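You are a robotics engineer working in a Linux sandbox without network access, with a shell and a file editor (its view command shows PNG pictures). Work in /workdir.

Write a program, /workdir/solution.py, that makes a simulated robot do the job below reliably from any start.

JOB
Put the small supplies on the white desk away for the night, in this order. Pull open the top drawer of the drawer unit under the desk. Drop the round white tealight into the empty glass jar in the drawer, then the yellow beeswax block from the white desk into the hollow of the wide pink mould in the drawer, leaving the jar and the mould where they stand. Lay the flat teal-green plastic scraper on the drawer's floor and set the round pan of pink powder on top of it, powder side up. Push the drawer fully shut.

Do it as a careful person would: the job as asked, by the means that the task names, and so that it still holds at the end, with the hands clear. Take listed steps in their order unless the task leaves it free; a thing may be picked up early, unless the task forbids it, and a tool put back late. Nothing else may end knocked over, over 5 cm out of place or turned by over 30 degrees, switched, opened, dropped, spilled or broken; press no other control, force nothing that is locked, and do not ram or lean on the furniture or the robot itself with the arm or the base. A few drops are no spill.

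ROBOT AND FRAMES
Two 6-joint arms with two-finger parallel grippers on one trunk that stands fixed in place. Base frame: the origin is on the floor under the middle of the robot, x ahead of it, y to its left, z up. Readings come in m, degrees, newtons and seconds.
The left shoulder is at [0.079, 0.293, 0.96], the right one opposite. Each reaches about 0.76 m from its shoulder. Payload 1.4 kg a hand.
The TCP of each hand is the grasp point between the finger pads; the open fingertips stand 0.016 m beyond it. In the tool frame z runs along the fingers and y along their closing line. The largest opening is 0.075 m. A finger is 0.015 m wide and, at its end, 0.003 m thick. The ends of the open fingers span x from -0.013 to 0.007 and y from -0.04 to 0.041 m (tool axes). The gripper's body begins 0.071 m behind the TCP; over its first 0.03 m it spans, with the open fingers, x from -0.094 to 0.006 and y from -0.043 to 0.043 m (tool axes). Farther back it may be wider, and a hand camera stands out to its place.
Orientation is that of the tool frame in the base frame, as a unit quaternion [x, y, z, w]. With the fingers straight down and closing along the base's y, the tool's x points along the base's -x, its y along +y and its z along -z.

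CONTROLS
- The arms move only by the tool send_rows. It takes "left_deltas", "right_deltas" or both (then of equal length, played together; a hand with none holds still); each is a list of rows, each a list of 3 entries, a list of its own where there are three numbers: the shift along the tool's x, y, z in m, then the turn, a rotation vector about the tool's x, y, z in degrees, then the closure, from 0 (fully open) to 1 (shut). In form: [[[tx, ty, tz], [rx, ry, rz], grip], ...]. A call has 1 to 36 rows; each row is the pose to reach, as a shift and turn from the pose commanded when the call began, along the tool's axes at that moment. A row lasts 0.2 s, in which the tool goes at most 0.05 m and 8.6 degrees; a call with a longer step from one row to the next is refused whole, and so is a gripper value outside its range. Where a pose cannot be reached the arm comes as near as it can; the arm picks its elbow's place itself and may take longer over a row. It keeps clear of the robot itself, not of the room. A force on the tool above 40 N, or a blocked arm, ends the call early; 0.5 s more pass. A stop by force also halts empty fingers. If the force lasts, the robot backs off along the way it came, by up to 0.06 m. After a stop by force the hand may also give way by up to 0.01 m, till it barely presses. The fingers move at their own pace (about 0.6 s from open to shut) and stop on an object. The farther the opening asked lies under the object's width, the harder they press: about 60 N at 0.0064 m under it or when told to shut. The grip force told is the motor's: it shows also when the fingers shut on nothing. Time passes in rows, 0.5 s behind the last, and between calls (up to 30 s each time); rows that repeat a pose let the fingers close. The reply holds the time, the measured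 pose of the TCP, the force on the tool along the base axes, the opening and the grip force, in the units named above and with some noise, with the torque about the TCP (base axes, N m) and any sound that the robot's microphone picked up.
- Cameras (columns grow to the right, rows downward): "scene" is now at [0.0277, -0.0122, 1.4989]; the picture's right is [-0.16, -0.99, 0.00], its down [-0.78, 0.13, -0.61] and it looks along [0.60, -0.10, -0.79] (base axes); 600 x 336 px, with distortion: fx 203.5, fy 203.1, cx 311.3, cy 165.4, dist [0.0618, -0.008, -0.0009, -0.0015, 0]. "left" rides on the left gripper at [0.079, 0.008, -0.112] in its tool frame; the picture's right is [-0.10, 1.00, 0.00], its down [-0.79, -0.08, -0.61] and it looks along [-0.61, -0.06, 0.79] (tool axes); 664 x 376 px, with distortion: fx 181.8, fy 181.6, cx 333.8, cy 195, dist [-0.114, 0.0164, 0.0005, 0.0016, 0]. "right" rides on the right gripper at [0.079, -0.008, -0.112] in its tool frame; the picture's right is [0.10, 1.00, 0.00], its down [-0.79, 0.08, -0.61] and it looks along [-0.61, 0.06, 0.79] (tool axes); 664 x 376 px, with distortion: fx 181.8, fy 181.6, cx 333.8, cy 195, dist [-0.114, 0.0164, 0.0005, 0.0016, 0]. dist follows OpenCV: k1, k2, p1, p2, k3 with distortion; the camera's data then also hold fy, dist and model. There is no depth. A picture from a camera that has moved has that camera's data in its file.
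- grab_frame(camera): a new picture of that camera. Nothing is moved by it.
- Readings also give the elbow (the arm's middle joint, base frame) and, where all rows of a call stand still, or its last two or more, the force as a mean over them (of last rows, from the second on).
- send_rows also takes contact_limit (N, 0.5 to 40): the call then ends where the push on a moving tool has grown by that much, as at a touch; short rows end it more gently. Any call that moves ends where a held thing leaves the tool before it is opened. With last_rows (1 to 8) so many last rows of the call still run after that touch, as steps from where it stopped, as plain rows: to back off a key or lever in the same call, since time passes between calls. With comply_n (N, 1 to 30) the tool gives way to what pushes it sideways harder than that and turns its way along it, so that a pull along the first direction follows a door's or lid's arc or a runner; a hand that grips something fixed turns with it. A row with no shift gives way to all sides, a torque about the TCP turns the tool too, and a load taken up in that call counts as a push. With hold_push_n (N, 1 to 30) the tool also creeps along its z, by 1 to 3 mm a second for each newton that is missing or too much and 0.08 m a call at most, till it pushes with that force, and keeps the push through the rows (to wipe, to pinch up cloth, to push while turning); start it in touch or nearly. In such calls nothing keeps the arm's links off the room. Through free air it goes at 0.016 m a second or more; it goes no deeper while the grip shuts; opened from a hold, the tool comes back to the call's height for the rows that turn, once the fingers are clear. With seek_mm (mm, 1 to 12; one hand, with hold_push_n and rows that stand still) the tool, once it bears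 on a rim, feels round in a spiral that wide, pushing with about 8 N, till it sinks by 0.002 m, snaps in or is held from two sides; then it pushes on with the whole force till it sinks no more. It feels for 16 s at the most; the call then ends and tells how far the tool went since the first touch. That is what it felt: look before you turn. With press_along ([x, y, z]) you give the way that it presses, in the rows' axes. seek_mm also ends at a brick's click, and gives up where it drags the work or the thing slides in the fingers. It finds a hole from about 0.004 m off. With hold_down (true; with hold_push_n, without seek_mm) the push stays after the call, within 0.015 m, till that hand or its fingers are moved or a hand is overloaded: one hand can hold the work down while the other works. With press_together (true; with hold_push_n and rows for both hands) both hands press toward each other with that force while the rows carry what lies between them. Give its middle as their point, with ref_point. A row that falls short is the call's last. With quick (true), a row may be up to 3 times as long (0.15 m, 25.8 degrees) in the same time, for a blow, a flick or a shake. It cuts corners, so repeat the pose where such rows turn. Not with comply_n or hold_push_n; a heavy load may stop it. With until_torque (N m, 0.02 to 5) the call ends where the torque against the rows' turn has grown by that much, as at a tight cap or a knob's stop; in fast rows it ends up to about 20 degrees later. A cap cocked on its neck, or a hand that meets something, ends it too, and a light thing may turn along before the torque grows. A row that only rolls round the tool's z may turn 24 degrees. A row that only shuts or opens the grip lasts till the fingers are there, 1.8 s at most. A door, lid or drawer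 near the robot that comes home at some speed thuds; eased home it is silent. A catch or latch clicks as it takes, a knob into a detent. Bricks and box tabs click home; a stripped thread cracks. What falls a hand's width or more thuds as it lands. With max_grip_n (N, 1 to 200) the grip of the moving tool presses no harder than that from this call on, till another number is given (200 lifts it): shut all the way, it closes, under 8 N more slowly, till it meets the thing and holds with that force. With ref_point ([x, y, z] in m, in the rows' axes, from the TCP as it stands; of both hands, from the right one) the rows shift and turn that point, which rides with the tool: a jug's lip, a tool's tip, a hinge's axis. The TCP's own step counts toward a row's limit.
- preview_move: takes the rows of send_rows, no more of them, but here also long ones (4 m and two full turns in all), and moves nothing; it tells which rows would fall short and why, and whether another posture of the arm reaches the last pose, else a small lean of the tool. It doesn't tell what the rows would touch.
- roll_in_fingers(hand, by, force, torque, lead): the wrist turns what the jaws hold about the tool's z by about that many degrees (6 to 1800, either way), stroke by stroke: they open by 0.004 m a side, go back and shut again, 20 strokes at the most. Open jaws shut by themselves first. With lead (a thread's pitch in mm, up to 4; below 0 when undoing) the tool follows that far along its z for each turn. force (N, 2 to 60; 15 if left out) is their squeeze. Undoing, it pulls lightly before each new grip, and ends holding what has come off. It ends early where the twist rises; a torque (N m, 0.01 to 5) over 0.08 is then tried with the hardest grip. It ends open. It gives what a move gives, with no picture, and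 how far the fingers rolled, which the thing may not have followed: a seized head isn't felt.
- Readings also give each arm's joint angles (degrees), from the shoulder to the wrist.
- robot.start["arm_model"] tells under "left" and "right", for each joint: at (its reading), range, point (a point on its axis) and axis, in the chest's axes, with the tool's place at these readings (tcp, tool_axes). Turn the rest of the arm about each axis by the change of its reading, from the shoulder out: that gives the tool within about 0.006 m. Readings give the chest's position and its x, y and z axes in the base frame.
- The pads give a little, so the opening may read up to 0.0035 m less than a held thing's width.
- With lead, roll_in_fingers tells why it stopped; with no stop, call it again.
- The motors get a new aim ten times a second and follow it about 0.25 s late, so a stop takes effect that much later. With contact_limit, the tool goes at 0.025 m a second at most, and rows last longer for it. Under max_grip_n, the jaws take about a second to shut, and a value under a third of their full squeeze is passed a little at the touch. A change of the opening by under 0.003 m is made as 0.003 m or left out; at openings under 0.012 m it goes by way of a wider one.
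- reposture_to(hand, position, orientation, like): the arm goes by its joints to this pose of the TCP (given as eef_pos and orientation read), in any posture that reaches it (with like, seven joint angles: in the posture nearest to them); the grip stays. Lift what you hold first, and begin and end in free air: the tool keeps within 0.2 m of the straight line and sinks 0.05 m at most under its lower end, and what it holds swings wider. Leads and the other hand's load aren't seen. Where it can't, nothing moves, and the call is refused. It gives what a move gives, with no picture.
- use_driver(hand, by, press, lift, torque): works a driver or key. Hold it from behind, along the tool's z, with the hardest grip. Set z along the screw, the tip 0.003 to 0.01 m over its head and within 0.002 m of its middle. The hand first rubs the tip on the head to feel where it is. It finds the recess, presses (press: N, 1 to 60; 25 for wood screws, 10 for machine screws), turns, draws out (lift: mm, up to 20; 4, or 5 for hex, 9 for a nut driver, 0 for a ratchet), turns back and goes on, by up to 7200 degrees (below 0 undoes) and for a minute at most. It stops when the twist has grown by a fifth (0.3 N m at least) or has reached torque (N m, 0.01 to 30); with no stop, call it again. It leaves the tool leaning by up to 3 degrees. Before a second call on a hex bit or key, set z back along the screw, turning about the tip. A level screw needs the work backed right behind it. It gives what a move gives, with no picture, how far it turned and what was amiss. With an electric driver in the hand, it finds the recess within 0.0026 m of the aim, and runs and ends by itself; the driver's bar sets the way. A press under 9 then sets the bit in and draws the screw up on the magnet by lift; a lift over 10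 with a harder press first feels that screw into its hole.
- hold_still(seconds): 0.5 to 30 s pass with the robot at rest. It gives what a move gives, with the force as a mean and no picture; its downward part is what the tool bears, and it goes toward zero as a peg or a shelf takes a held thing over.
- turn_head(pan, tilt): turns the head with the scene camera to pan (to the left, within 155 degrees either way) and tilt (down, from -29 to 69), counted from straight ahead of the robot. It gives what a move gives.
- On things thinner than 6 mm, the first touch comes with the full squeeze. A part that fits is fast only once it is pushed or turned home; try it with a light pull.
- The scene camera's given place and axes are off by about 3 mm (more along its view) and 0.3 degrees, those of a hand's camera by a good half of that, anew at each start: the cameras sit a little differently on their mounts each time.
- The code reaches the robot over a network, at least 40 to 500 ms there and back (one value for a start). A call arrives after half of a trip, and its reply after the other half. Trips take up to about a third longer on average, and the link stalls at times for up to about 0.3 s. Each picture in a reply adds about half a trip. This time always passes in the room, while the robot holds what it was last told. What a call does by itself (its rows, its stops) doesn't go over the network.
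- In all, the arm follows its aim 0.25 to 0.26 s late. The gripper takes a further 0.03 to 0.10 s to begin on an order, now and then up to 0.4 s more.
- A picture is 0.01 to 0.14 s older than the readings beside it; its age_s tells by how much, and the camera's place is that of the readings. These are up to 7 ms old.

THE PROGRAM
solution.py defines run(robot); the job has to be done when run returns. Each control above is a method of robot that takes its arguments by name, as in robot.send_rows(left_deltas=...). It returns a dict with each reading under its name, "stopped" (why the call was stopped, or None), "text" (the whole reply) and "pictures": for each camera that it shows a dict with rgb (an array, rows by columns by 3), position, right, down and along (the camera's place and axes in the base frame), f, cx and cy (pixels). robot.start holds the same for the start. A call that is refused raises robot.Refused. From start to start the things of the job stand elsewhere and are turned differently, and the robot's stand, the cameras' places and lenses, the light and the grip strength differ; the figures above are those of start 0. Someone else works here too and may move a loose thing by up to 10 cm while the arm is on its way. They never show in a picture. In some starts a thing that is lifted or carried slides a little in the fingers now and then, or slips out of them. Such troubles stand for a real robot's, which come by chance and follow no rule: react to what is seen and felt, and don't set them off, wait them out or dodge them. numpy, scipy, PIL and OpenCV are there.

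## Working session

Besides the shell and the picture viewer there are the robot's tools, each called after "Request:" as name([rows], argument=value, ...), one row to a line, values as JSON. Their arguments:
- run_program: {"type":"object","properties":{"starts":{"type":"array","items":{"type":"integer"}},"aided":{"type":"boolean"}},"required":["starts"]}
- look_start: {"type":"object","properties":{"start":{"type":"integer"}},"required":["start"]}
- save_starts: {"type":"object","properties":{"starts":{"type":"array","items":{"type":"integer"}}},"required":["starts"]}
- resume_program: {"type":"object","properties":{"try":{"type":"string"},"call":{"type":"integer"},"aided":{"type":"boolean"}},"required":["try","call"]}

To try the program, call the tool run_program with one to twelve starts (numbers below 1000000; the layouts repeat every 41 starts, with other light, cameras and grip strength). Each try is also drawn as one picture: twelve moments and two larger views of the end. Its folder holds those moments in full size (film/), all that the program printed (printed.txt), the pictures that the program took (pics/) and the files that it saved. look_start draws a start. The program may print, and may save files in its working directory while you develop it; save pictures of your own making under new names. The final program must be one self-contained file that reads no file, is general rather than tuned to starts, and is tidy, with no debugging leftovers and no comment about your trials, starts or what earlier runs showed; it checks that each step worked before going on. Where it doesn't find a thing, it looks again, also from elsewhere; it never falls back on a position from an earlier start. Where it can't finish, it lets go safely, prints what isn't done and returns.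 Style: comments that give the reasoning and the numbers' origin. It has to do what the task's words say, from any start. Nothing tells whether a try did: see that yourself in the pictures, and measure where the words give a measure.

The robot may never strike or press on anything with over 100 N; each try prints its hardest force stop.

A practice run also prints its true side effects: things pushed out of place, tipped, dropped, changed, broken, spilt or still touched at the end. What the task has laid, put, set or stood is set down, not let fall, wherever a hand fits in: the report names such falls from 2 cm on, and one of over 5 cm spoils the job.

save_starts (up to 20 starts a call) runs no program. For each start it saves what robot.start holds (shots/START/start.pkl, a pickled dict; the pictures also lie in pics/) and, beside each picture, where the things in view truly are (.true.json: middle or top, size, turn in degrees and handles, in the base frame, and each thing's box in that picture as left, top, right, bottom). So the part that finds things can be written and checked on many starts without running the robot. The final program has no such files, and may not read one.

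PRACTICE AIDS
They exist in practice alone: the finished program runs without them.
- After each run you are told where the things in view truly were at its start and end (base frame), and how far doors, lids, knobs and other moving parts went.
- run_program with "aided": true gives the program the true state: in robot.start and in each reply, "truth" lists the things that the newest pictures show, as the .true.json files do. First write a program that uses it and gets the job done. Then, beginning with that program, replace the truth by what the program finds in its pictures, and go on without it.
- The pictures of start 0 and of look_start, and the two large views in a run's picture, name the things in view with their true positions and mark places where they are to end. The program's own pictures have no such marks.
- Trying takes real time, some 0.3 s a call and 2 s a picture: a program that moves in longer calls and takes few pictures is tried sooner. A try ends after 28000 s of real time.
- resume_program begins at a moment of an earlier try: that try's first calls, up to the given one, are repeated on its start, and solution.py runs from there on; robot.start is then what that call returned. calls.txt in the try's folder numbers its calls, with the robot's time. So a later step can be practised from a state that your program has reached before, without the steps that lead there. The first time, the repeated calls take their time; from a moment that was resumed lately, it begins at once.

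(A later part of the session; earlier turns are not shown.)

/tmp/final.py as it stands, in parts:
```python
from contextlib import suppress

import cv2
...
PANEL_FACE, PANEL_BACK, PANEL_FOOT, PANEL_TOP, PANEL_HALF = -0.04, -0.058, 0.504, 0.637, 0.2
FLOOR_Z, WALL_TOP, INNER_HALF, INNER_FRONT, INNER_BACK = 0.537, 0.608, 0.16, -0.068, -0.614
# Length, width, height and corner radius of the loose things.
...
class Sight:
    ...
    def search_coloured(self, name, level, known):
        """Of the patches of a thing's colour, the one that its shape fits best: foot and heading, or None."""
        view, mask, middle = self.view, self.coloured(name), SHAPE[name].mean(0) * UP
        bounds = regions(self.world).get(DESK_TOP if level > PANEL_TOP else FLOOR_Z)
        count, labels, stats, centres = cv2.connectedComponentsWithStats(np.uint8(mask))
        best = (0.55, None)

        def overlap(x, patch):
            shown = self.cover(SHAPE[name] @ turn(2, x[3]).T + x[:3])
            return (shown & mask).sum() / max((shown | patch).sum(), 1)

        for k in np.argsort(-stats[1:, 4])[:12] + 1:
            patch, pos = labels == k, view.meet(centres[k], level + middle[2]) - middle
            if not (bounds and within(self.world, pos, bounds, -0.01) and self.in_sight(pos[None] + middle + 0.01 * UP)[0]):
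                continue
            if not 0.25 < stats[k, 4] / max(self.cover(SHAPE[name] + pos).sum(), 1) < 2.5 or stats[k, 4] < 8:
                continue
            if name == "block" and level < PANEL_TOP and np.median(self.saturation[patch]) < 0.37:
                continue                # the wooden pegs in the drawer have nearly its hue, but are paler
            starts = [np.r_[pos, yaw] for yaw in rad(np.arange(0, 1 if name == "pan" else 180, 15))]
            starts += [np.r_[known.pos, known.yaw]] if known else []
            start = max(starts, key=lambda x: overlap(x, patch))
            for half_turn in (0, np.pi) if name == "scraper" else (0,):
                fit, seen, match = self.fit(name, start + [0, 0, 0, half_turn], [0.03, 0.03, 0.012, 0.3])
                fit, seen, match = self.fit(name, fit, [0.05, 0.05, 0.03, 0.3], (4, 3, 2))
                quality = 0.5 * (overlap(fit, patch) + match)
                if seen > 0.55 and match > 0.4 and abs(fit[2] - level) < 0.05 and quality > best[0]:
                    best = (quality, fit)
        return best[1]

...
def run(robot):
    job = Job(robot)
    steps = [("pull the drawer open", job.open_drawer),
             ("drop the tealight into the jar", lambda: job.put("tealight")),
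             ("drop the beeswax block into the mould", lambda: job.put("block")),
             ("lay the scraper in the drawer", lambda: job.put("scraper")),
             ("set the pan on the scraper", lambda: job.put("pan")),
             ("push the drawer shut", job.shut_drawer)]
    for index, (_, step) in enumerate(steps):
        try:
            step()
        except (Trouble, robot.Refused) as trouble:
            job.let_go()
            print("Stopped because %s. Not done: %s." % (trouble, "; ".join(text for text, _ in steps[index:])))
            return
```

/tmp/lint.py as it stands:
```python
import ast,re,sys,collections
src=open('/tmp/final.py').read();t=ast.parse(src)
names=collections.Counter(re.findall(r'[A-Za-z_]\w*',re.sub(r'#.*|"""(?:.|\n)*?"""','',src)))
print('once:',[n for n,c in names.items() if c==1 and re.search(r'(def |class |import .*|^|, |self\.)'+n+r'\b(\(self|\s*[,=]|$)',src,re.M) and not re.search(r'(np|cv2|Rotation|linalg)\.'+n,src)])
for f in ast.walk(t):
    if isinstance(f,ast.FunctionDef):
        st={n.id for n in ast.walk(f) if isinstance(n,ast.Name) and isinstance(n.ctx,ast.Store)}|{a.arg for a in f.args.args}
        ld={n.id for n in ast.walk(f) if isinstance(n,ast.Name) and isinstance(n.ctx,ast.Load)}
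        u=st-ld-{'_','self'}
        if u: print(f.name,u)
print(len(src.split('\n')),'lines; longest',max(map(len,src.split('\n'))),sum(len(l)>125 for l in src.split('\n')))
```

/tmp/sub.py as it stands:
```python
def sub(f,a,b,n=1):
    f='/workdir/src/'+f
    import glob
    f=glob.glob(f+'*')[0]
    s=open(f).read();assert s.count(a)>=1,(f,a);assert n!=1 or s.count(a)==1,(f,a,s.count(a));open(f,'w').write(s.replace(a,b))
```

```bash
cd /workdir && python3 - <<'E'
exec(open('/tmp/sub.py').read())
sub('p2','FLOOR_Z, WALL_TOP, INNER_HALF, INNER_FRONT, INNER_BACK = 0.537, 0.608, 0.16, -0.068, -0.614','FLOOR_Z, WALL_TOP, INNER_HALF, INNER_FRONT = 0.537, 0.608, 0.16, -0.068')
sub('p5','count, labels, stats, centres =','_, labels, stats, centres =')
sub('p1','from contextlib import suppress\n','''"""Put the small supplies on the white desk away in its top drawer.

The head finds the desk, which fixes where the furniture is. A hand pulls the drawer open by its bar.
Each supply is then found by its colour or its outline, looked at again from close by, taken, and
brought to its place, which is also looked at from close by; a further look checks that it is there.
Last, the fingertips push the drawer shut until its catch clicks.

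The arms are soft and their readings are off by degrees, so every hand picture also corrects these.
Their reach is short: a thing that no one grasp can take home is first moved, or drawn, to a better
place on the desk. Lengths are in m and angles in radians, unless a name or a comment says otherwise.
"""
from contextlib import suppress
''')
sub('p8','''        except (Trouble, robot.Refused) as trouble:
''','''        except Exception as trouble:    # whatever the fault, the hands have to let go and stand clear
''')
E
cat src/p*.py | grep -v '\.say(' > /tmp/final.py; awk 'length>122 {print FILENAME":"FNR": "$0}' src/p*.py | grep -v '\.say('; ls runs/031_start145053/ runs/031_start145053/pics | head -30
```

```text
src/p3_arm.py:108:         return (np.linalg.norm(centres[:, ::2, None] - theirs, axis=-1) - radii[::2, None] - their_radii).min((1, 2)) - 0.04
src/p4_view.py:233:         fit = fit + robust_step(-offset[good], jacobian[good], 1.0, np.diag(1 / np.square([0.03, 0.03, 0.002])), fit - start, reach / 2)[0]
src/p5_find.py:67:         white = np.vstack([world.point(*combos(np.linspace(a0, a1, 24)[1:-1], np.linspace(u0, u1, 30)[1:-1]), level + 0.001)
src/p5_find.py:157:             if not (bounds and within(self.world, pos, bounds, -0.01) and self.in_sight(pos[None] + middle + 0.01 * UP)[0]):
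src/p5_find.py:190:         window, hidden = (cv2.warpAffine(image, shift, tuple(size + 2 * reach)) for image in (self.fine[name], view.hidden))
src/p5_find.py:235:         seeds = self.world.point(*combos(np.arange(*bounds[:2], 0.035) + 0.02, np.arange(*bounds[2:], 0.035) + 0.02), level)
src/p5_find.py:237:         usable = self.in_sight(seeds + rise) & (unit(view.pos - seeds - rise)[:, 2] > 0.4) & (scales > 170) & (scales < 3000)
src/p5_find.py:285:                 # From afar and at a flat angle, the place is too uncertain; and a vessel's own parts can pass for a supply.
src/p5_find.py:286:                 if np.linalg.norm(sight) > 0.2 and unit(sight)[2] > -0.35 or name in SUPPLIES and self.in_vessel(top, level):
src/p6_drawer.py:78:         return world.point(0.0, u, BAR_Z) + 0.002 * rot[..., 2], rot, 0.3 * swing ** 2 + 8 * np.abs(u) + 0.2 * (pitch - 0.5) ** 2
src/p6_drawer.py:93:         return np.min([arm.clearance(q, jaw, skip, touch) + 0.002, arm.clearance(arm.solve(at - STAND_OFF * rot[..., 2], rot), jaw),
src/p6_drawer.py:94:                        slack(q) * 0.15 + 0.002, slack(ahead) * 0.15 + 0.008, 0.004 / np.maximum(wobble(q), wobble(ahead))], axis=0)
src/p7_plan.py:40:     cost[valid] = np.where(gap > 0.002, 0.006 / np.clip(gap, 0.002, 0.025) + 0.02 / (np.minimum(spare[valid], 0.3) + 0.03), np.inf)
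src/p7_plan.py:161:     clear = (room >= np.minimum(0.008, room[0] - 0.001)).all(0) & within(world, ways[-1], regions(world)[thing.pos[2]], 0.04)
src/p7_plan.py:183:                 [pose_costs(arm, pos + share * shift, rot, 0.0, (thing.name,), SUPPORTS) for share in (0, 0.33, 0.67, 1)], axis=0)
src/p8_job.py:212:         if not arm.move(last, rot, 0.08, free=False) and world.opening == 0 and 0.005 < (arm.pose()[0] - first) @ way < 0.04:
src/p8_job.py:440:                     (sight.view.meet(sight.view.project(top), FLOOR_Z + scraper.height + SIZE[name][2]) - scraper.pos)[:2])
src/p8_job.py:481:             for attempt in (lambda: arm.load and self.put_back(arm), release, lambda: self.back_off(arm), lambda: self.park(arm)):
runs/031_start145053/:
calls.txt
film
film.png
log.pkl
pics
printed.txt
solution.py
trace.txt
views.pkl

runs/031_start145053/pics:
000_left.json
000_left.png
000_right.json
000_right.png
000_scene.json
000_scene.png
008_scene.json
008_scene.png
010_scene.json
010_scene.png
012_scene.json
012_scene.png
014_left.json
014_left.png
016_right.json
016_right.png
022_left.json
022_left.png
```

```bash
cd /workdir && cat build.sh && wc -l src/p*.py && cat src/p*.py | grep -v '\.say(' > /tmp/final.py; python3 /tmp/lint.py; awk 'length > 122 {print FILENAME": "FNR": "length}' src/p*.py
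```

```text
#!/bin/sh
# ./build.sh dev_a  -> development build;  ./build.sh  -> final program
cd /workdir
if [ -n "$1" ]; then cat src/p*.py src/dev_log.py src/$1.py > solution.py; else cat src/p*.py | grep -v '\.say(' > solution.py; fi
python3 -m py_compile solution.py
   146 src/p1_kin.py
   158 src/p2_world.py
   311 src/p3_arm.py
   257 src/p4_view.py
   328 src/p5_find.py
   151 src/p6_drawer.py
   192 src/p7_plan.py
   500 src/p8_job.py
  2043 total
once: ['like', 'contact_limit', 'cval', 'mode', 'borderMode', 'truncate', 'returnPoints', 'interpolation', 'default', 'its']
2028 lines; longest 139 7
src/p3_arm.py: 108: 124
src/p4_view.py: 233: 139
src/p5_find.py: 67: 124
src/p5_find.py: 157: 124
src/p5_find.py: 190: 124
src/p5_find.py: 235: 124
src/p5_find.py: 237: 125
src/p5_find.py: 285: 124
src/p5_find.py: 286: 125
src/p6_drawer.py: 78: 129
src/p6_drawer.py: 93: 132
src/p6_drawer.py: 94: 131
src/p7_plan.py: 40: 131
src/p7_plan.py: 161: 125
src/p7_plan.py: 183: 130
src/p8_job.py: 212: 125
src/p8_job.py: 264: 150
src/p8_job.py: 440: 123
src/p8_job.py: 481: 130
```

```bash
cd /workdir && cat src/p1*.py src/p2*.py
```

```text
"""Put the small supplies on the white desk away in its top drawer.

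The head finds the desk, which fixes where the furniture is. A hand pulls the drawer open by its bar.
Each supply is then found by its colour or its outline, looked at again from close by, taken, and
brought to its place, which is also looked at from close by; a further look checks that it is there.
Last, the fingertips push the drawer shut until its catch clicks.

The arms are soft and their readings are off by degrees, so every hand picture also corrects these.
Their reach is short: a thing that no one grasp can take home is first moved, or drawn, to a better
place on the desk. Lengths are in m and angles in radians, unless a name or a comment says otherwise.
"""
from contextlib import suppress

import cv2
import numpy as np
from scipy.ndimage import gaussian_filter, gaussian_filter1d, map_coordinates
from scipy.spatial.transform import Rotation

UP = np.array([0.0, 0.0, 1.0])
rad = np.radians


class Trouble(Exception):
    """A step that cannot be finished; the text says why."""


class NoWay(Trouble):
    """An arm cannot get to where it was to go."""


class Slipped(Exception):
    """What a hand carried is no longer in it."""


# ---------------------------------------------------------------- kinematics
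# Link lengths are those of robot.start["arm_model"], brought to its zero posture. Joints are
# signed so that both arms share one model: azimuth, shoulder, elbow, wrist pitch, yaw and roll.
SIDE = {"left": 1.0, "right": -1.0}
UPPER, FORE, FORE_RISE, WRIST = 0.264, 0.245, 0.06, 0.074
WRIST_TO_TCP = np.array([0.044, 0.0, 0.1663])          # tool axes
LINK_TO_TOOL = np.array([[0, 0, 1.0], [0, 1, 0], [-1, 0, 0]])
# The joints' ranges less 3 degrees; the elbow stays 8 degrees short of straight (13.8).
Q_LOW = rad([-140, -60, 22, -85, -80, -115])
Q_HIGH = rad([140, 115, 168, 85, 80, 115])


def turn(axis, angle):
    """Rotation matrices about x (0), y (1) or z (2), for any array of angles."""
    c, s = np.cos(angle), np.sin(angle)
    i, j = (axis + 1) % 3, (axis + 2) % 3
    m = np.zeros(np.shape(angle) + (3, 3))
    m[..., axis, axis] = 1
    m[..., i, i] = m[..., j, j] = c
    m[..., j, i], m[..., i, j] = s, -s
    return m


def unit(v):
    return v / np.maximum(np.linalg.norm(v, axis=-1, keepdims=True), 1e-12)


def wrap(angle, period=2 * np.pi):
    return (angle + period / 2) % period - period / 2


def apply(rot, v):
    return (rot @ np.asarray(v, float)[..., None])[..., 0]


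def combos(*axes):
    """All combinations of the given values, as flat arrays."""
    return [g.ravel() for g in np.meshgrid(*axes, indexing="ij")]


def mount(hand):
    return np.array([0.06, 0.3 * SIDE[hand], 0.96])


def tool_axes(azimuth, pitch, yaw, roll):
    return turn(2, azimuth) @ turn(1, pitch) @ turn(2, yaw) @ turn(0, roll) @ LINK_TO_TOOL


def tool_angles(q):
    """The four angles that make up the tool's orientation."""
    return np.stack([q[..., 0], q[..., 1:4].sum(-1) - np.pi / 2, q[..., 4], q[..., 5]], -1)


def forward(hand, q):
    """TCP, tool axes and points along the links (shoulder, elbow, the forearm's root, wrist
    pitch joint, wrist centre, wrist yaw motor)."""
    base = turn(2, q[..., 0])
    upper = base @ turn(1, q[..., 1])
    fore = upper @ turn(1, q[..., 2] - np.pi / 2)
    link = fore @ turn(1, q[..., 3])
    shoulder = mount(hand) + 0.02 * base[..., 0]
    elbow = shoulder + UPPER * upper[..., 2]
    root = elbow + FORE_RISE * fore[..., 2]
    pitch = root + FORE * fore[..., 0]
    wrist = pitch + WRIST * link[..., 0]
    rot = link @ turn(2, q[..., 4]) @ turn(0, q[..., 5]) @ LINK_TO_TOOL
    points = np.stack([shoulder, elbow, root, pitch, wrist, wrist + 0.052 * link[..., 2]], -2)
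    return wrist + rot @ WRIST_TO_TCP, rot, points


def inverse(hand, pos, rot):
    """Joint angles, elbow up. For a pose beyond the reach they give the nearest one that has the
    elbow 6 degrees from straight, which is out of range."""
    wrist = pos - rot @ WRIST_TO_TCP - mount(hand)
    azimuth = np.arctan2(wrist[..., 1], wrist[..., 0])
    m = turn(2, -azimuth) @ rot @ LINK_TO_TOOL.T
    pitch, roll = np.arctan2(-m[..., 2, 0], m[..., 0, 0]), np.arctan2(-m[..., 1, 2], m[..., 1, 1])
    yaw = np.arcsin(np.clip(m[..., 1, 0], -1, 1))
    r = np.hypot(wrist[..., 0], wrist[..., 1]) - 0.02 - WRIST * np.cos(pitch)
    z = wrist[..., 2] + WRIST * np.sin(pitch)
    fore = np.hypot(FORE, FORE_RISE)
    bend = np.arccos(np.clip((r * r + z * z - UPPER ** 2 - fore ** 2) / (2 * UPPER * fore), -1, np.cos(rad(6.2))))
    shoulder = np.arctan2(r, z) - np.arctan2(fore * np.sin(bend), UPPER + fore * np.cos(bend))
    elbow = bend + np.arctan2(FORE_RISE, FORE)
    return np.stack([azimuth, shoulder, elbow, pitch - shoulder - elbow + np.pi / 2, yaw, roll], -1)


def slack(q):
    """How far the tightest joint is from its end; negative when out of range."""
    return np.minimum(q - Q_LOW, Q_HIGH - q).min(-1)


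def wobble(q):
    """A cost for a stretched arm. The motors' aim scatters by half a millimetre, which a nearly
    straight elbow turns into degrees, and the joints' friction into a centimetre at the tool."""
    return np.where(q[..., 2] > rad(32), 0.2 / np.sin(np.clip(q[..., 2] - rad(13.8), 0.1, np.pi / 2)), np.inf)


def pointing(yaw, tilt):
    """Tool axes with a level closing line. The camera is on the side opposite to the heading
    `yaw`; a positive tilt swings the fingers toward that heading and lowers the camera."""
    return turn(2, yaw) @ turn(1, -np.asarray(tilt)) @ np.diag([-1.0, 1.0, -1.0])


def heading_of(rot):
    return np.arctan2(-rot[0, 1], rot[1, 1])


def tilt_of(rot):
    return np.arctan2(-rot[2, 0], -rot[2, 2])


# ------------------------------------------------------------------ the room
# The furniture was measured in calibrated pictures. Its place and heading are found anew at
# every start. The desk frame has its origin on the floor under the shut top handle, with `a`
# the way the drawer opens, `u` along the desk's edge (toward its free end) and z up.
DESK_TOP, DESK_EDGE, DESK_END, DESK_START = 0.75, -0.002, 0.236, -0.98
CLEAR_DEPTH = 0.34                  # the strip in front of the cord, where the supplies lie
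TRAVEL = 0.535                      # of the drawer
BAR_Z, BAR_WIDTH = 0.57, 0.012      # the handle
PANEL_FACE, PANEL_BACK, PANEL_FOOT, PANEL_TOP, PANEL_HALF = -0.04, -0.058, 0.504, 0.637, 0.2
FLOOR_Z, WALL_TOP, INNER_HALF, INNER_FRONT = 0.537, 0.608, 0.16, -0.068
# Length, width, height and corner radius of the loose things.
SIZE = {"tealight": (0.038, 0.038, 0.017, 0.019), "block": (0.045, 0.03, 0.016, 0.002),
        "scraper": (0.075, 0.05, 0.007, 0.005), "pan": (0.05, 0.05, 0.012, 0.025),
        "jar": (0.063, 0.063, 0.068, 0.0315), "mould": (0.11, 0.11, 0.035, 0.015)}
SUPPLIES, VESSELS = ("tealight", "block", "scraper", "pan"), ("jar", "mould")
BYSTANDERS = {"roller": DESK_TOP, "pegs": FLOOR_Z}      # a red tape roller and wooden pegs, and what they lie on
# Two layers, over the desk and in the drawer, hold the loose things wherever someone has moved them.
LAYERS = ("desk_layer", "drawer_layer")

# The hand as spheres (x, y, z, radius in tool axes), from pictures of it. A finger is a triangular
# plate that thickens from 3 mm at the tip to 24 mm at the root; its y counts from the pad.
TIP = 0.016
FINGER = np.array([[0.004, 0.002, 0.014, 0.002], [-0.004, 0.002, 0.014, 0.002],
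                   [0.002, 0.005, -0.004, 0.005], [-0.017, 0.005, -0.004, 0.005],
                   [-0.001, 0.008, -0.026, 0.008], [-0.034, 0.008, -0.026, 0.008],
                   [-0.004, 0.012, -0.05, 0.012], [-0.045, 0.012, -0.05, 0.012],
                   [-0.083, 0.012, -0.062, 0.012]])
BODY = np.array([[x, y, -0.074, 0.014] for x in (-0.082, -0.044, -0.006) for y in (-0.032, 0, 0.032)]
                + [[-0.044, 0, z, 0.034] for z in (-0.105, -0.135, -0.17)]
                + [[-0.085, 0, -0.1, 0.016], [0.01, 0, -0.122, 0.012], [0.045, 0, -0.122, 0.012]])
CAMERA_BALL = np.array([0.086, 0.008, -0.121, 0.018])
SIGHT = np.array([-0.26, 0.0, 0.966])   # a line of sight that passes well clear of the fingertips
TIPS = 8                            # the first spheres of a hand are those of its fingertips
# The arm as spheres: between which two points of forward(), how far along, and the radius.
LINKS = np.array([[5, 5, 0, 0.043], [3, 4, 0.5, 0.04], [3, 3, 0, 0.045], [2, 3, 0.8, 0.038],
                  [2, 3, 0.6, 0.038], [2, 3, 0.4, 0.038], [2, 3, 0.2, 0.04], [2, 2, 0, 0.045],
                  [1, 1, 0, 0.05], [0, 1, 0.75, 0.04]])


def rounded(length, width, corner, z, shift=0.0):
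    """Points round a level rectangle with round corners; a circle if they are as large as can be."""
    angles = rad(np.arange(0, 360, 10) + 5)
    c, s = np.cos(angles), np.sin(angles)
    return np.stack([shift + np.sign(c) * (length / 2 - corner) + corner * c,
                     np.sign(s) * (width / 2 - corner) + corner * s, np.full(len(c), z)], 1)


def circle(radius, z):
    return rounded(2 * radius, 2 * radius, radius, z)


class Thing:
    """A loose thing: the middle of its foot (base frame) and the heading of its long side."""

    def __init__(self, name, pos, yaw=0.0, size=None):
        self.name, self.pos, self.yaw = name, np.array(pos, float), float(yaw)
        self.length, self.width, self.height, self.corner = size or SIZE[name]
        self.round = self.width == 2 * self.corner

    def outline(self, margin=0.0):
        """Points round its foot and its top, widened by a margin."""
        rings = [rounded(self.length + 2 * margin, self.width + 2 * margin, self.corner + margin, z)[1::3]
                 for z in (0.0, self.height)]
        return self.pos + np.vstack(rings) @ turn(2, self.yaw).T

    def solid(self):
        return (*self.pos[:2], self.yaw, self.length / 2, self.width / 2, self.corner,
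                self.pos[2], self.pos[2] + self.height)


def distance(points, solid):
    """Signed distance to an upright prism (x, y, yaw, half length, half width, corner radius,
    bottom, top)."""
    x, y, yaw, half_l, half_w, corner, low, high = solid
    dx, dy, c, s = points[..., 0] - x, points[..., 1] - y, np.cos(yaw), np.sin(yaw)
    a = np.abs(c * dx + s * dy) - (half_l - corner)
    b = np.abs(c * dy - s * dx) - (half_w - corner)
    flat = np.sqrt(np.maximum(a, 0) ** 2 + np.maximum(b, 0) ** 2) + np.minimum(np.maximum(a, b), 0) - corner
    tall = np.maximum(low - points[..., 2], points[..., 2] - high)
    return np.sqrt(np.maximum(flat, 0) ** 2 + np.maximum(tall, 0) ** 2) + np.minimum(np.maximum(flat, tall), 0)


class World:
    """What is known of the room."""

    def __init__(self):
        self.origin, self.heading = None, 0.0
        self.opening = 0.0
        self.things = {}

    @property
    def axes(self):
        return turn(2, self.heading)

    def point(self, a, u, z):
        return self.origin + np.stack(np.broadcast_arrays(a, u, z), -1) @ self.axes.T

    def local(self, points):
        return (points - self.origin) @ self.axes

    def box(self, a0, a1, u0, u1, z0, z1):
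        x, y, _ = self.point((a0 + a1) / 2, (u0 + u1) / 2, 0.0)
        return x, y, self.heading, (a1 - a0) / 2, (u1 - u0) / 2, 0.0, z0, z1

    def in_drawer(self, pos):
        return pos[2] < PANEL_TOP

    def above(self, pos, rise=None):
        """The hand's way to and from a pose: its point `rise` higher, or else its end, which is 50 mm
        higher and has the fingertips and what they hold clear of the drawer's layer. From the back of
        the drawer it slants out from under the desk."""
        whole = np.maximum(0.05, WALL_TOP + TIP + 0.015 - pos[..., 2:])
        outward = np.clip(0.6 * (0.1 - self.local(pos)[..., :1]), 0, 0.045) * (pos[..., 2:] < 0.7)
        return pos + (whole if rise is None else rise) * (UP + outward / whole * self.axes[:, 0])

    def overhang(self, points):
        """How far points are from being well over the desk or the open drawer."""
        flat = points * [1, 1, 0]
        return np.maximum(0, np.minimum(
            distance(flat, self.box(-CLEAR_DEPTH, -0.04, DESK_START, DESK_END - 0.04, -1, 1)),
            distance(flat, self.box(-0.1, self.opening + INNER_FRONT - 0.04, -0.11, 0.11, -1, 1))))

    def slide_to(self, opening):
        """Note the drawer's new opening; what stands in it rides along."""
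        for thing in self.things.values():
            if self.in_drawer(thing.pos):
                thing.pos = thing.pos + (opening - self.opening) * self.axes[:, 0]
        self.opening = opening

    def solids(self, skip=()):
        """The obstacles by name: the furniture, the loose things and the robot's own stand, which is
        as large as preview_move shows it to be, and 6 mm more for the readings' errors."""
        found = {"platform": (0, 0, 0, 0.166, 0.436, 0, 0.785, 0.9), "column": (0, 0, 0, 0.08, 0.11, 0.02, 0, 1.6)}
        found.update({hand + "_foot": (*mount(hand)[:2], 0, 0.06, 0.06, 0.06, 0.9, 1.0) for hand in SIDE})
        if self.origin is not None:
            s = self.opening
            found.update(
                desk=self.box(-1.0, DESK_EDGE, -1.6, DESK_END, 0.725, DESK_TOP),
                desk_layer=self.box(-CLEAR_DEPTH, DESK_EDGE, -0.6, DESK_END, DESK_TOP, DESK_TOP + 0.018),
                cord=self.box(-0.39, -CLEAR_DEPTH, -0.5, 0.2, DESK_TOP, 0.76),
                clutter=self.box(-1.0, -0.385, -1.6, DESK_END, DESK_TOP, 0.875),
                shelf=self.box(-1.0, -0.68, -1.6, 0.0, DESK_TOP, 1.25),
                side_desk=self.box(-0.33, 1.2, -1.6, DESK_START, 0.0, 0.9),
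                unit=self.box(-0.7, PANEL_FACE, -0.205, DESK_END, 0.0, 0.65),
                low_handle=self.box(PANEL_FACE, 0.006, -0.085, 0.085, 0.39, 0.42),
                panel=self.box(s + PANEL_BACK, s + PANEL_FACE, -PANEL_HALF, PANEL_HALF, PANEL_FOOT, PANEL_TOP),
                handle=self.box(s + PANEL_FACE, s + 0.006, -0.085, 0.085, BAR_Z - 0.006, BAR_Z + 0.006))
            if s > 0.02:
                found.update(
                    floor=self.box(PANEL_FACE, s + PANEL_FACE, -0.175, 0.175, 0.51, FLOOR_Z),
                    drawer_layer=self.box(PANEL_FACE, s + INNER_FRONT, -INNER_HALF, INNER_HALF, FLOOR_Z, WALL_TOP),
                    front_wall=self.box(s + INNER_FRONT, s + PANEL_BACK, -0.175, 0.175, 0.51, WALL_TOP),
                    near_wall=self.box(PANEL_FACE, s + PANEL_BACK, -0.175, -INNER_HALF, 0.51, WALL_TOP),
                    far_wall=self.box(PANEL_FACE, s + PANEL_BACK, INNER_HALF, 0.175, 0.51, WALL_TOP))
        found.update({name: thing.solid() for name, thing in self.things.items()})
        return {name: solid for name, solid in found.items() if name not in skip}
```

```bash
cd /workdir && cat -n src/p3*.py
```

```text
     1	# -------------------------------------------------------------------- an arm
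     2	# A joint comes to rest this far short of its command, against the way it last moved (friction).
     3	DEAD_BAND = rad([0.22, 0.85, 0.3, 0.3, 0.35, 0.3])
     4	LEVER = np.array([0.45, 0.45, 0.35, 0.25, 0.18, 0.1])      # m of travel for a radian of each joint
     5	STIFFNESS = np.array([80, 80, 80, 20, 10, 10.0])           # N m a radian, from how the tool gives under a push
     6	FULL_OPEN = 0.075
     7	# How the offsets of the tool's four angles are shared among the joints, as fitted to hand pictures of
     8	# known places: the pitch is mostly the wrist's.
     9	SHARES = np.array([[1, 0, 0, 0, 0, 0], [0, 0, 0.15, 0.85, 0, 0], [0, 0, 0, 0, 1, 0], [0, 0, 0, 0, 0, 1]])
    10	
    11	
    12	class Load:
    13	    """A thing between the fingers: where and how it was taken, and where its middle and its outline
    14	    are in the tool's axes."""
    15	
    16	    def __init__(self, thing, arm):
    17	        pos, rot = arm.pose()
    18	        self.thing, self.tilt, self.heading = thing, tilt_of(rot), heading_of(rot)
    19	        middle = thing.pos + thing.height / 2 * UP
    20	        self.middle = (middle - pos) @ rot * [1, 0, 1]      # the fingers have centred it
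    21	        self.shape = (thing.outline() - middle) @ rot
    22	
    23	
    24	class Arm:
    25	    """One arm. Postures `q` are joint readings; poses are where the tool truly is."""
    26	
    27	    def __init__(self, robot, hand, world):
    28	        self.robot, self.hand, self.world = robot, hand, world
    29	        self.other = None
    30	        # The true tool axes differ from the read ones by an offset in each of tool_angles(). These
    31	        # explain the TCP's error but for a shift of some mm. Both are learnt from the hand's pictures.
    32	        self.offset, self.offset_cov = np.zeros(4), np.eye(4) * rad(2.0) ** 2
    33	        self.shift = np.zeros(3)
    34	        self.band = np.stack([-DEAD_BAND, DEAD_BAND])
    35	        self.grip = 0.0
    36	        self.load = None
    37	        self.barred = []                    # postures that it could not get to or past, to be shunned from then on
    38	        self.clicked = False                # set when the microphone picks up a click
    39	        self.note(robot.start)
    40	        self.command = None                 # the posture last commanded, while that is known
    41	
    42	    def note(self, reply):
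    43	        self.pos = np.array(reply[self.hand + "_eef_pos"], float)
    44	        self.q = inverse(self.hand, self.pos, Rotation.from_quat(reply[self.hand + "_orientation"]).as_matrix())
    45	        self.width, self.force = reply[self.hand + "_width"], np.array(reply[self.hand + "_force"])
    46	        self.joints = list(reply[self.hand + "_joint angles"])
    47	        self.clicked |= "click" in str(reply.get("heard"))
    48	
    49	    def errors(self):
    50	        """What has to be added to the joint readings, and then to the TCP. The readings' TCP is
    51	        right where the hand points down 0.41 m ahead of the arm's mount, a little over the desk."""
    52	        bias = self.offset @ SHARES
    53	        right = inverse(self.hand, mount(self.hand) + [0.41, 0, -0.18], pointing(0.0, 0.0))
    54	        return bias, self.shift + forward(self.hand, right)[0] - forward(self.hand, right + bias)[0]
    55	
    56	    def pose(self, q=None):
    57	        bias, shift = self.errors()
    58	        pos, rot, _ = forward(self.hand, (self.q if q is None else q) + bias)
    59	        return pos + shift, rot
    60	
    61	    def solve(self, pos, rot):
    62	        bias, shift = self.errors()
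    63	        return inverse(self.hand, pos - shift, rot) - bias
    64	
    65	    # ---- clearance
    66	    def spheres(self, q, width=None):
    67	        """Centres and radii: fingertips, the rest of the hand, what it holds, and the arm. With
    68	        `width`, those of an empty hand that is open so far."""
    69	        pad = [0, (self.width if width is None else width) / 2, 0, 0]
    70	        fingers = np.stack([FINGER + pad, (FINGER + pad) * [1, -1, 1, 1]], 1).reshape(-1, 4)
    71	        balls = np.vstack([fingers, BODY, CAMERA_BALL * [1, SIDE[self.hand], 1, 1]])
    72	        if self.load and width is None:
    73	            balls = np.vstack([balls, np.pad(self.load.middle + self.load.shape, ((0, 0), (0, 1)))])
    74	        (pos, rot), points = self.pose(q), forward(self.hand, q)[2]
    75	        on_hand = pos[..., None, :] + balls[:, :3] @ np.swapaxes(rot, -1, -2)
    76	        first, second, share = LINKS[:, 0].astype(int), LINKS[:, 1].astype(int), LINKS[:, 2:3]
    77	        on_arm = points[..., first, :] * (1 - share) + points[..., second, :] * share
    78	        return np.concatenate([on_hand, on_arm], -2), np.r_[balls[:, 3], LINKS[:, 3]]
    79	
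    80	    def clearance(self, q, width=None, skip=(), touch=()):
    81	        """The least gap to anything but the other arm, for each posture; -1 where a joint is out of range.
    82	        Solids in `skip` do not count, those in `touch` only for what lies behind the fingertips."""
    83	        q = np.asarray(q)
    84	        gaps = np.full(q.shape[:-1], -1.0)
    85	        valid = slack(q) > 0
    86	        if not valid.any():
    87	            return gaps
    88	        centres, radii = self.spheres(q[valid], width)
    89	        centres = centres.astype(np.float32)
    90	        least = np.full(len(centres), 1.0)
    91	        for name, solid in self.world.solids(skip).items():
    92	            gap = distance(centres, np.float32(solid)) - radii
    93	            if name in ("platform", self.hand + "_foot"):
    94	                gap[:, -1] = 1.0            # the upper arm is mounted on it
    95	            least = np.minimum(least, gap[:, TIPS if name in touch else 0:].min(1))
    96	        # The camera on its rod can fold back against its own arm.
    97	        camera = centres[:, 2 * len(FINGER) + len(BODY), None]
    98	        gap = np.linalg.norm(camera - centres[:, -len(LINKS) + 1:], axis=-1) - radii[-len(LINKS) + 1:]
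    99	        for barred in self.barred:
   100	            least = np.minimum(least, np.abs((q[valid] - barred) * LEVER).sum(1) / 4 - 0.015)
   101	        gaps[valid] = np.minimum(least, gap.min(1) - CAMERA_BALL[3] - 0.025)
   102	        return gaps
   103	
   104	    def gap_to_other(self, q):
   105	        """The gap to the other arm's hand and links, beyond 40 mm."""
   106	        centres, radii = self.spheres(q)
   107	        theirs, their_radii = (values[-len(LINKS) - 8::2] for values in self.other.spheres(self.other.q))
   108	        return (np.linalg.norm(centres[:, ::2, None] - theirs, axis=-1) - radii[::2, None] - their_radii).min((1, 2)) - 0.04
   109	
   110	    def can_reach(self, pos, rot, skip, touch):
   111	        """Whether a planned pose is still good after a correction; a little less room will do."""
   112	        q = self.solve(pos, rot)
   113	        gap = self.clearance(np.clip(q, Q_LOW + 1e-3, Q_HIGH - 1e-3), self.width, skip, touch)
   114	        return slack(q) > -rad(2) and q[2] > rad(24) and gap > -0.003
   115	
   116	    # ---- moving
   117	    def take(self, reply):
   118	        """Note a reply. False if the robot stopped or fell short."""
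   119	        self.note(reply)
   120	        self.other.note(reply)
   121	        if "would meet" in reply["text"]:
   122	            self.barred.append(self.q)
   123	        if self.load and (self.width < 0.005 or "left the tool" in (reply["stopped"] or "")):
   124	            self.load = None
   125	            self.anchor()
   126	            raise Slipped
   127	        return not (reply["stopped"] or "out of reach" in reply["text"])
   128	
   129	    def anchor(self):
   130	        """Rows count from the robot's own last command, which is not told. At the start, and after a
   131	        halt has reset it, set it outright to where the arm is."""
   132	        self.command = self.q.copy()
   133	        pos, rot, _ = forward(self.hand, self.q)
   134	        with suppress(self.robot.Refused):
   135	            self.take(self.robot.reposture_to(hand=self.hand, position=pos.tolist(), like=self.joints,
   136	                                              orientation=Rotation.from_matrix(rot).as_quat().tolist()))
   137	
   138	    def come_to_rest(self):
   139	        for _ in range(4):
   140	            before = self.pos
   141	            self.take(self.robot.hold_still(seconds=0.5))
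   142	            if np.linalg.norm(self.pos - before) < 0.001:
   143	                return
   144	
   145	    def send(self, commands, **limits):
   146	        """Play commanded postures as rows, with more put between any two that are too far apart for
   147	        one. False if the robot stopped or fell short."""
   148	        spaced = [self.command]
   149	        for q in commands:
   150	            (pos0, pos1), (rot0, rot1), _ = forward(self.hand, np.stack([spaced[-1], q]))
   151	            size = max(np.linalg.norm(pos1 - pos0) / 0.044, Rotation.from_matrix(rot0.T @ rot1).magnitude() / rad(7.6))
   152	            spaced.extend(np.linspace(spaced[-1], q, int(size) + 2)[1:])
   153	        for start in range(0, len(spaced) - 1, 36):
   154	            part = np.array(spaced[start:start + 37])
   155	            pos, rot, _ = forward(self.hand, part)
   156	            turns = Rotation.from_matrix(rot[0].T @ rot[1:]).as_rotvec(degrees=True)
   157	            rows = [[shift.tolist(), spin.tolist(), self.grip] for shift, spin in zip((pos[1:] - pos[0]) @ rot[0], turns)]
   158	            self.command = part[-1]
   159	            if not self.take(self.robot.send_rows(**{self.hand + "_deltas": rows}, **limits)):
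   160	                self.anchor()
   161	                return False
   162	        return True
   163	
   164	    def follow(self, path, speed=0.15, free=True, press=0.0):
   165	        """Go through the postures of `path` at `speed` (m/s), easing in and out. Each joint is
   166	        commanded ahead by its dead band; in `free` air the band is measured anew afterwards.
   167	        The fingertips bear down with `press` (N)."""
   168	        path = np.vstack([self.q, path])
   169	        pos, rot, _ = forward(self.hand, path)
   170	        spin = Rotation.from_matrix(np.swapaxes(rot[:-1], 1, 2) @ rot[1:]).magnitude()
   171	        # Turning counts as 0.33 m a radian, which keeps a row under the robot's 8.6 degrees.
   172	        steps = np.max([np.linalg.norm(np.diff(pos, axis=0), axis=1), 0.33 * spin,
   173	                        0.25 * np.abs(np.diff(path, axis=0)).max(1)], axis=0)
   174	        along = np.r_[0, np.cumsum(steps + 1e-9)]
   175	        count = int(np.ceil(along[-1] / (0.2 * speed))) + 1
   176	        pace = np.minimum(1, 0.4 * np.minimum(np.arange(count + 1) + 1, np.arange(count, -1, -1) + 1))
   177	        pace = np.r_[pace[:-1], pace[-2:-1], pace[-1:]] if count > 3 else pace
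   178	        marks = np.cumsum(pace) / pace.sum() * along[-1]
   179	        wanted = np.stack([np.interp(marks, along, joint) for joint in path.T], 1)
   180	        lead, commands = self.command - self.q, []
   181	        for step, q in zip(np.diff(np.vstack([self.q, wanted]), axis=0), wanted):
   182	            lead = np.clip(lead + 10 * step, *self.band)
   183	            commands.append(q + lead)
   184	        before, commands = self.q, commands + press * self.give(wanted)[0]
   185	        done = self.send(commands)
   186	        if done and free and self.q[2] > rad(55):
   187	            lag = self.command - self.q
   188	            last = path[-1] - np.array([np.interp(along[-1] - 0.015, along, joint) for joint in path.T])
   189	            moved = (np.abs(last) > rad(0.2)) & (last * (self.q - before) > rad(0.2) * np.abs(last))
   190	            self.band[0] += 0.5 * (moved & (last < 0)) * (np.clip(lag, -2 * DEAD_BAND, 0) - self.band[0])
   191	            self.band[1] += 0.5 * (moved & (last > 0)) * (np.clip(lag, 0, 2 * DEAD_BAND) - self.band[1])
   192	        return done
   193	
   194	    def give(self, q):
   195	        """The change of command that makes the fingertips press straight down with 1 N, and how far
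   196	        that would take them in free air."""
   197	        pos, rot, _ = forward(self.hand, q[..., None, :] + 1e-5 * np.eye(7, 6))
   198	        height = pos[..., 2] + TIP * rot[..., 2, 2]
   199	        lever = (height[..., :6] - height[..., 6:]) / 1e-5
   200	        return -lever / STIFFNESS, (lever ** 2 / STIFFNESS).sum(-1)
   201	
   202	    def line(self, pos, rot=None):
   203	        """Postures along the straight way from here to a pose."""
   204	        pos0, rot0 = self.pose()
   205	        rot = rot0 if rot is None else rot
   206	        spin = Rotation.from_matrix(rot0.T @ rot).as_rotvec()
   207	        count = int(max(np.linalg.norm(pos - pos0) / 0.01, np.linalg.norm(spin) / 0.05)) + 2
   208	        share = np.linspace(0, 1, count)[1:, None]
   209	        return self.solve(pos0 + share * (pos - pos0), rot0 @ Rotation.from_rotvec(share * spin).as_matrix())
   210	
   211	    def move(self, pos, rot=None, speed=0.08, free=True, press=0.0):
   212	        """Go straight to a pose, as far as the joints allow."""
   213	        path = self.line(pos, rot)
   214	        return self.follow(np.clip(path, Q_LOW - rad(2), Q_HIGH + rad(2)), speed, free, press)
   215	
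   216	    def nudge(self, shift):
   217	        """Move the command on by `shift`, slowly, wherever the arm itself has got to. False if the push
   218	        grew by 25 N, which is more than the joints' friction can feign, or if the joints' range ends."""
   219	        pos, rot, _ = forward(self.hand, self.command)
   220	        rows = inverse(self.hand, pos + np.linspace(0, 1, 7)[1:, None] * shift, np.stack([rot] * 6))
   221	        if slack(rows[-1]) < -rad(1.5):
   222	            self.barred.append(self.q)
   223	            return False
   224	        return self.send(rows, contact_limit=25)
   225	
   226	    def settle(self, pos, within=0.0015):
   227	        """Work off the last millimetres to a place. The shoulder sticks and then jumps, so it is left
   228	        where it is; the other joints make up for it, at the cost of a degree of tilt at the most.
   229	        A nearly straight arm would only wobble."""
   230	        used = np.array([1, 0, 1, 1, 1, 0])
   231	        for _ in range(7):
   232	            here = self.pose()[0]
   233	            error = np.clip(pos - here, -0.006, 0.006)
   234	            if np.linalg.norm(error) < within or self.q[2] < rad(30):
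   235	                return
   236	            jacobian = (self.pose(self.q + 1e-5 * np.eye(6))[0] - here).T / 1e-5 * used
   237	            step = 0.8 * jacobian.T @ np.linalg.solve(jacobian @ jacobian.T + 0.05 ** 2 * np.eye(3), error)
   238	            way, lead = np.sign(step) * (np.abs(step * LEVER) > 0.0003), used * (self.command - self.q)
   239	            lead = np.where(way == 0, lead, way * np.clip(way * lead, 0.6 * DEAD_BAND, 4 * DEAD_BAND))
   240	            if not self.send([np.clip(self.q + step + lead, Q_LOW - rad(2), Q_HIGH + rad(2))] * 2):
   241	                return
   242	
   243	    def bear_down(self, most):
   244	        """Sink in steps of 7 mm, by `most` at the most, until something bears the hand. Friction hides
   245	        the force of so light a touch, but the readings falling behind tell of it. The joints first
   246	        take up their dead band, and the last step is taken back, to ease the push."""
   247	        start, change = self.pose()[0][2], self.give(self.q)[0]
   248	        self.send([self.q + 0.8 * DEAD_BAND * np.clip(change / (0.1 * np.abs(change).max()), -1, 1)] * 2)
   249	        for _ in range(int(most / 0.007) + 3):
   250	            before, (change, sink) = self.pose()[0][2], self.give(self.q)
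   251	            self.send(self.command + np.linspace(0, 0.007 / sink, 3)[1:, None] * change)
   252	            if before - self.pose()[0][2] < 0.002:
   253	                self.send([self.command - 0.006 / sink * change])
   254	                return
   255	            if start - self.pose()[0][2] > most:
   256	                return
   257	
   258	    def fingers(self, opening, force=None):
   259	        """Open to a width, or with `force` shut on whatever lies between the pads."""
   260	        self.grip = 1.0 if force else float(np.clip(1 - opening / FULL_OPEN, 0, 1))
   261	        self.send([self.command] * (7 if force else 3), **({"max_grip_n": force} if force else {}))
   262	
   263	
   264	# -------------------------------------------------------------- finding a way
   265	def find_way(start, goal, postures, gap_at, low, high, rng):
   266	    """A clear way between two points of some space, by two random trees that grow together.
   267	    `postures` maps points to joint angles and `gap_at` postures to their spare clearance."""
   268	    def steps(a, b):
   269	        qa, qb = postures(np.stack([a, b]))
   270	        return np.linspace(a, b, int(max(np.abs((qb - qa) * LEVER).sum(), 0.2 * np.abs(b - a).max()) / 0.015) + 2)
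   271	
   272	    def reach(a, b):
   273	        """The last clear point on the way from a to b, and whether that is b."""
   274	        points = steps(a, b)
   275	        q = postures(points)
   276	        bad = gap_at(q) < 0
   277	        bad[1:] |= np.abs(np.diff(q, axis=0)).max(1) > 0.35
   278	        bad[0] = False
   279	        return (points[max(bad.argmax() - 2, 0)], False) if bad.any() else (b, True)
   280	
   281	    trees = [[(start, None)], [(goal, None)]]
   282	    way = [start, goal] if reach(start, goal)[1] else None
   283	    for count in range(500):
   284	        if way:
   285	            break
   286	        grown, other = trees[count % 2], trees[1 - count % 2]
   287	        spread = rng.choice([0.08, 0.16, 0.3]) * (high - low)
   288	        aim = np.clip(start + rng.random() * (goal - start) + rng.normal(size=len(start)) * spread, low, high)
   289	        ends = []
   290	        for tree in (grown, other):
   291	            near = min(tree, key=lambda node: np.abs((node[0] - aim) / (high - low)).sum())
   292	            aim, met = reach(near[0], aim)
   293	            tree.append((aim, near))
   294	            ends.append(tree[-1])
   295	        if met:
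   296	            halves = [[], []]
   297	            for half, node in zip(halves, ends[::-1] if count % 2 else ends):
   298	                while node:
   299	                    half.append(node[0])
   300	                    node = node[1]
   301	            way = halves[0][::-1] + halves[1][1:]
   302	    if way is None:
   303	        return None
   304	    for _ in range(40 if len(way) > 2 else 0):      # take short cuts
   305	        i, j = np.sort(rng.integers(0, len(way) - 1, 2))
   306	        a, b = (way[k] + rng.random() * (way[k + 1] - way[k]) for k in (i, j))
   307	        if i < j and reach(a, b)[1]:
   308	            way = way[:i + 1] + [a, b] + way[j + 1:]
   309	    return postures(np.vstack([steps(a, b)[1:] for a, b in zip(way, way[1:])]))
   310	
   311	
```

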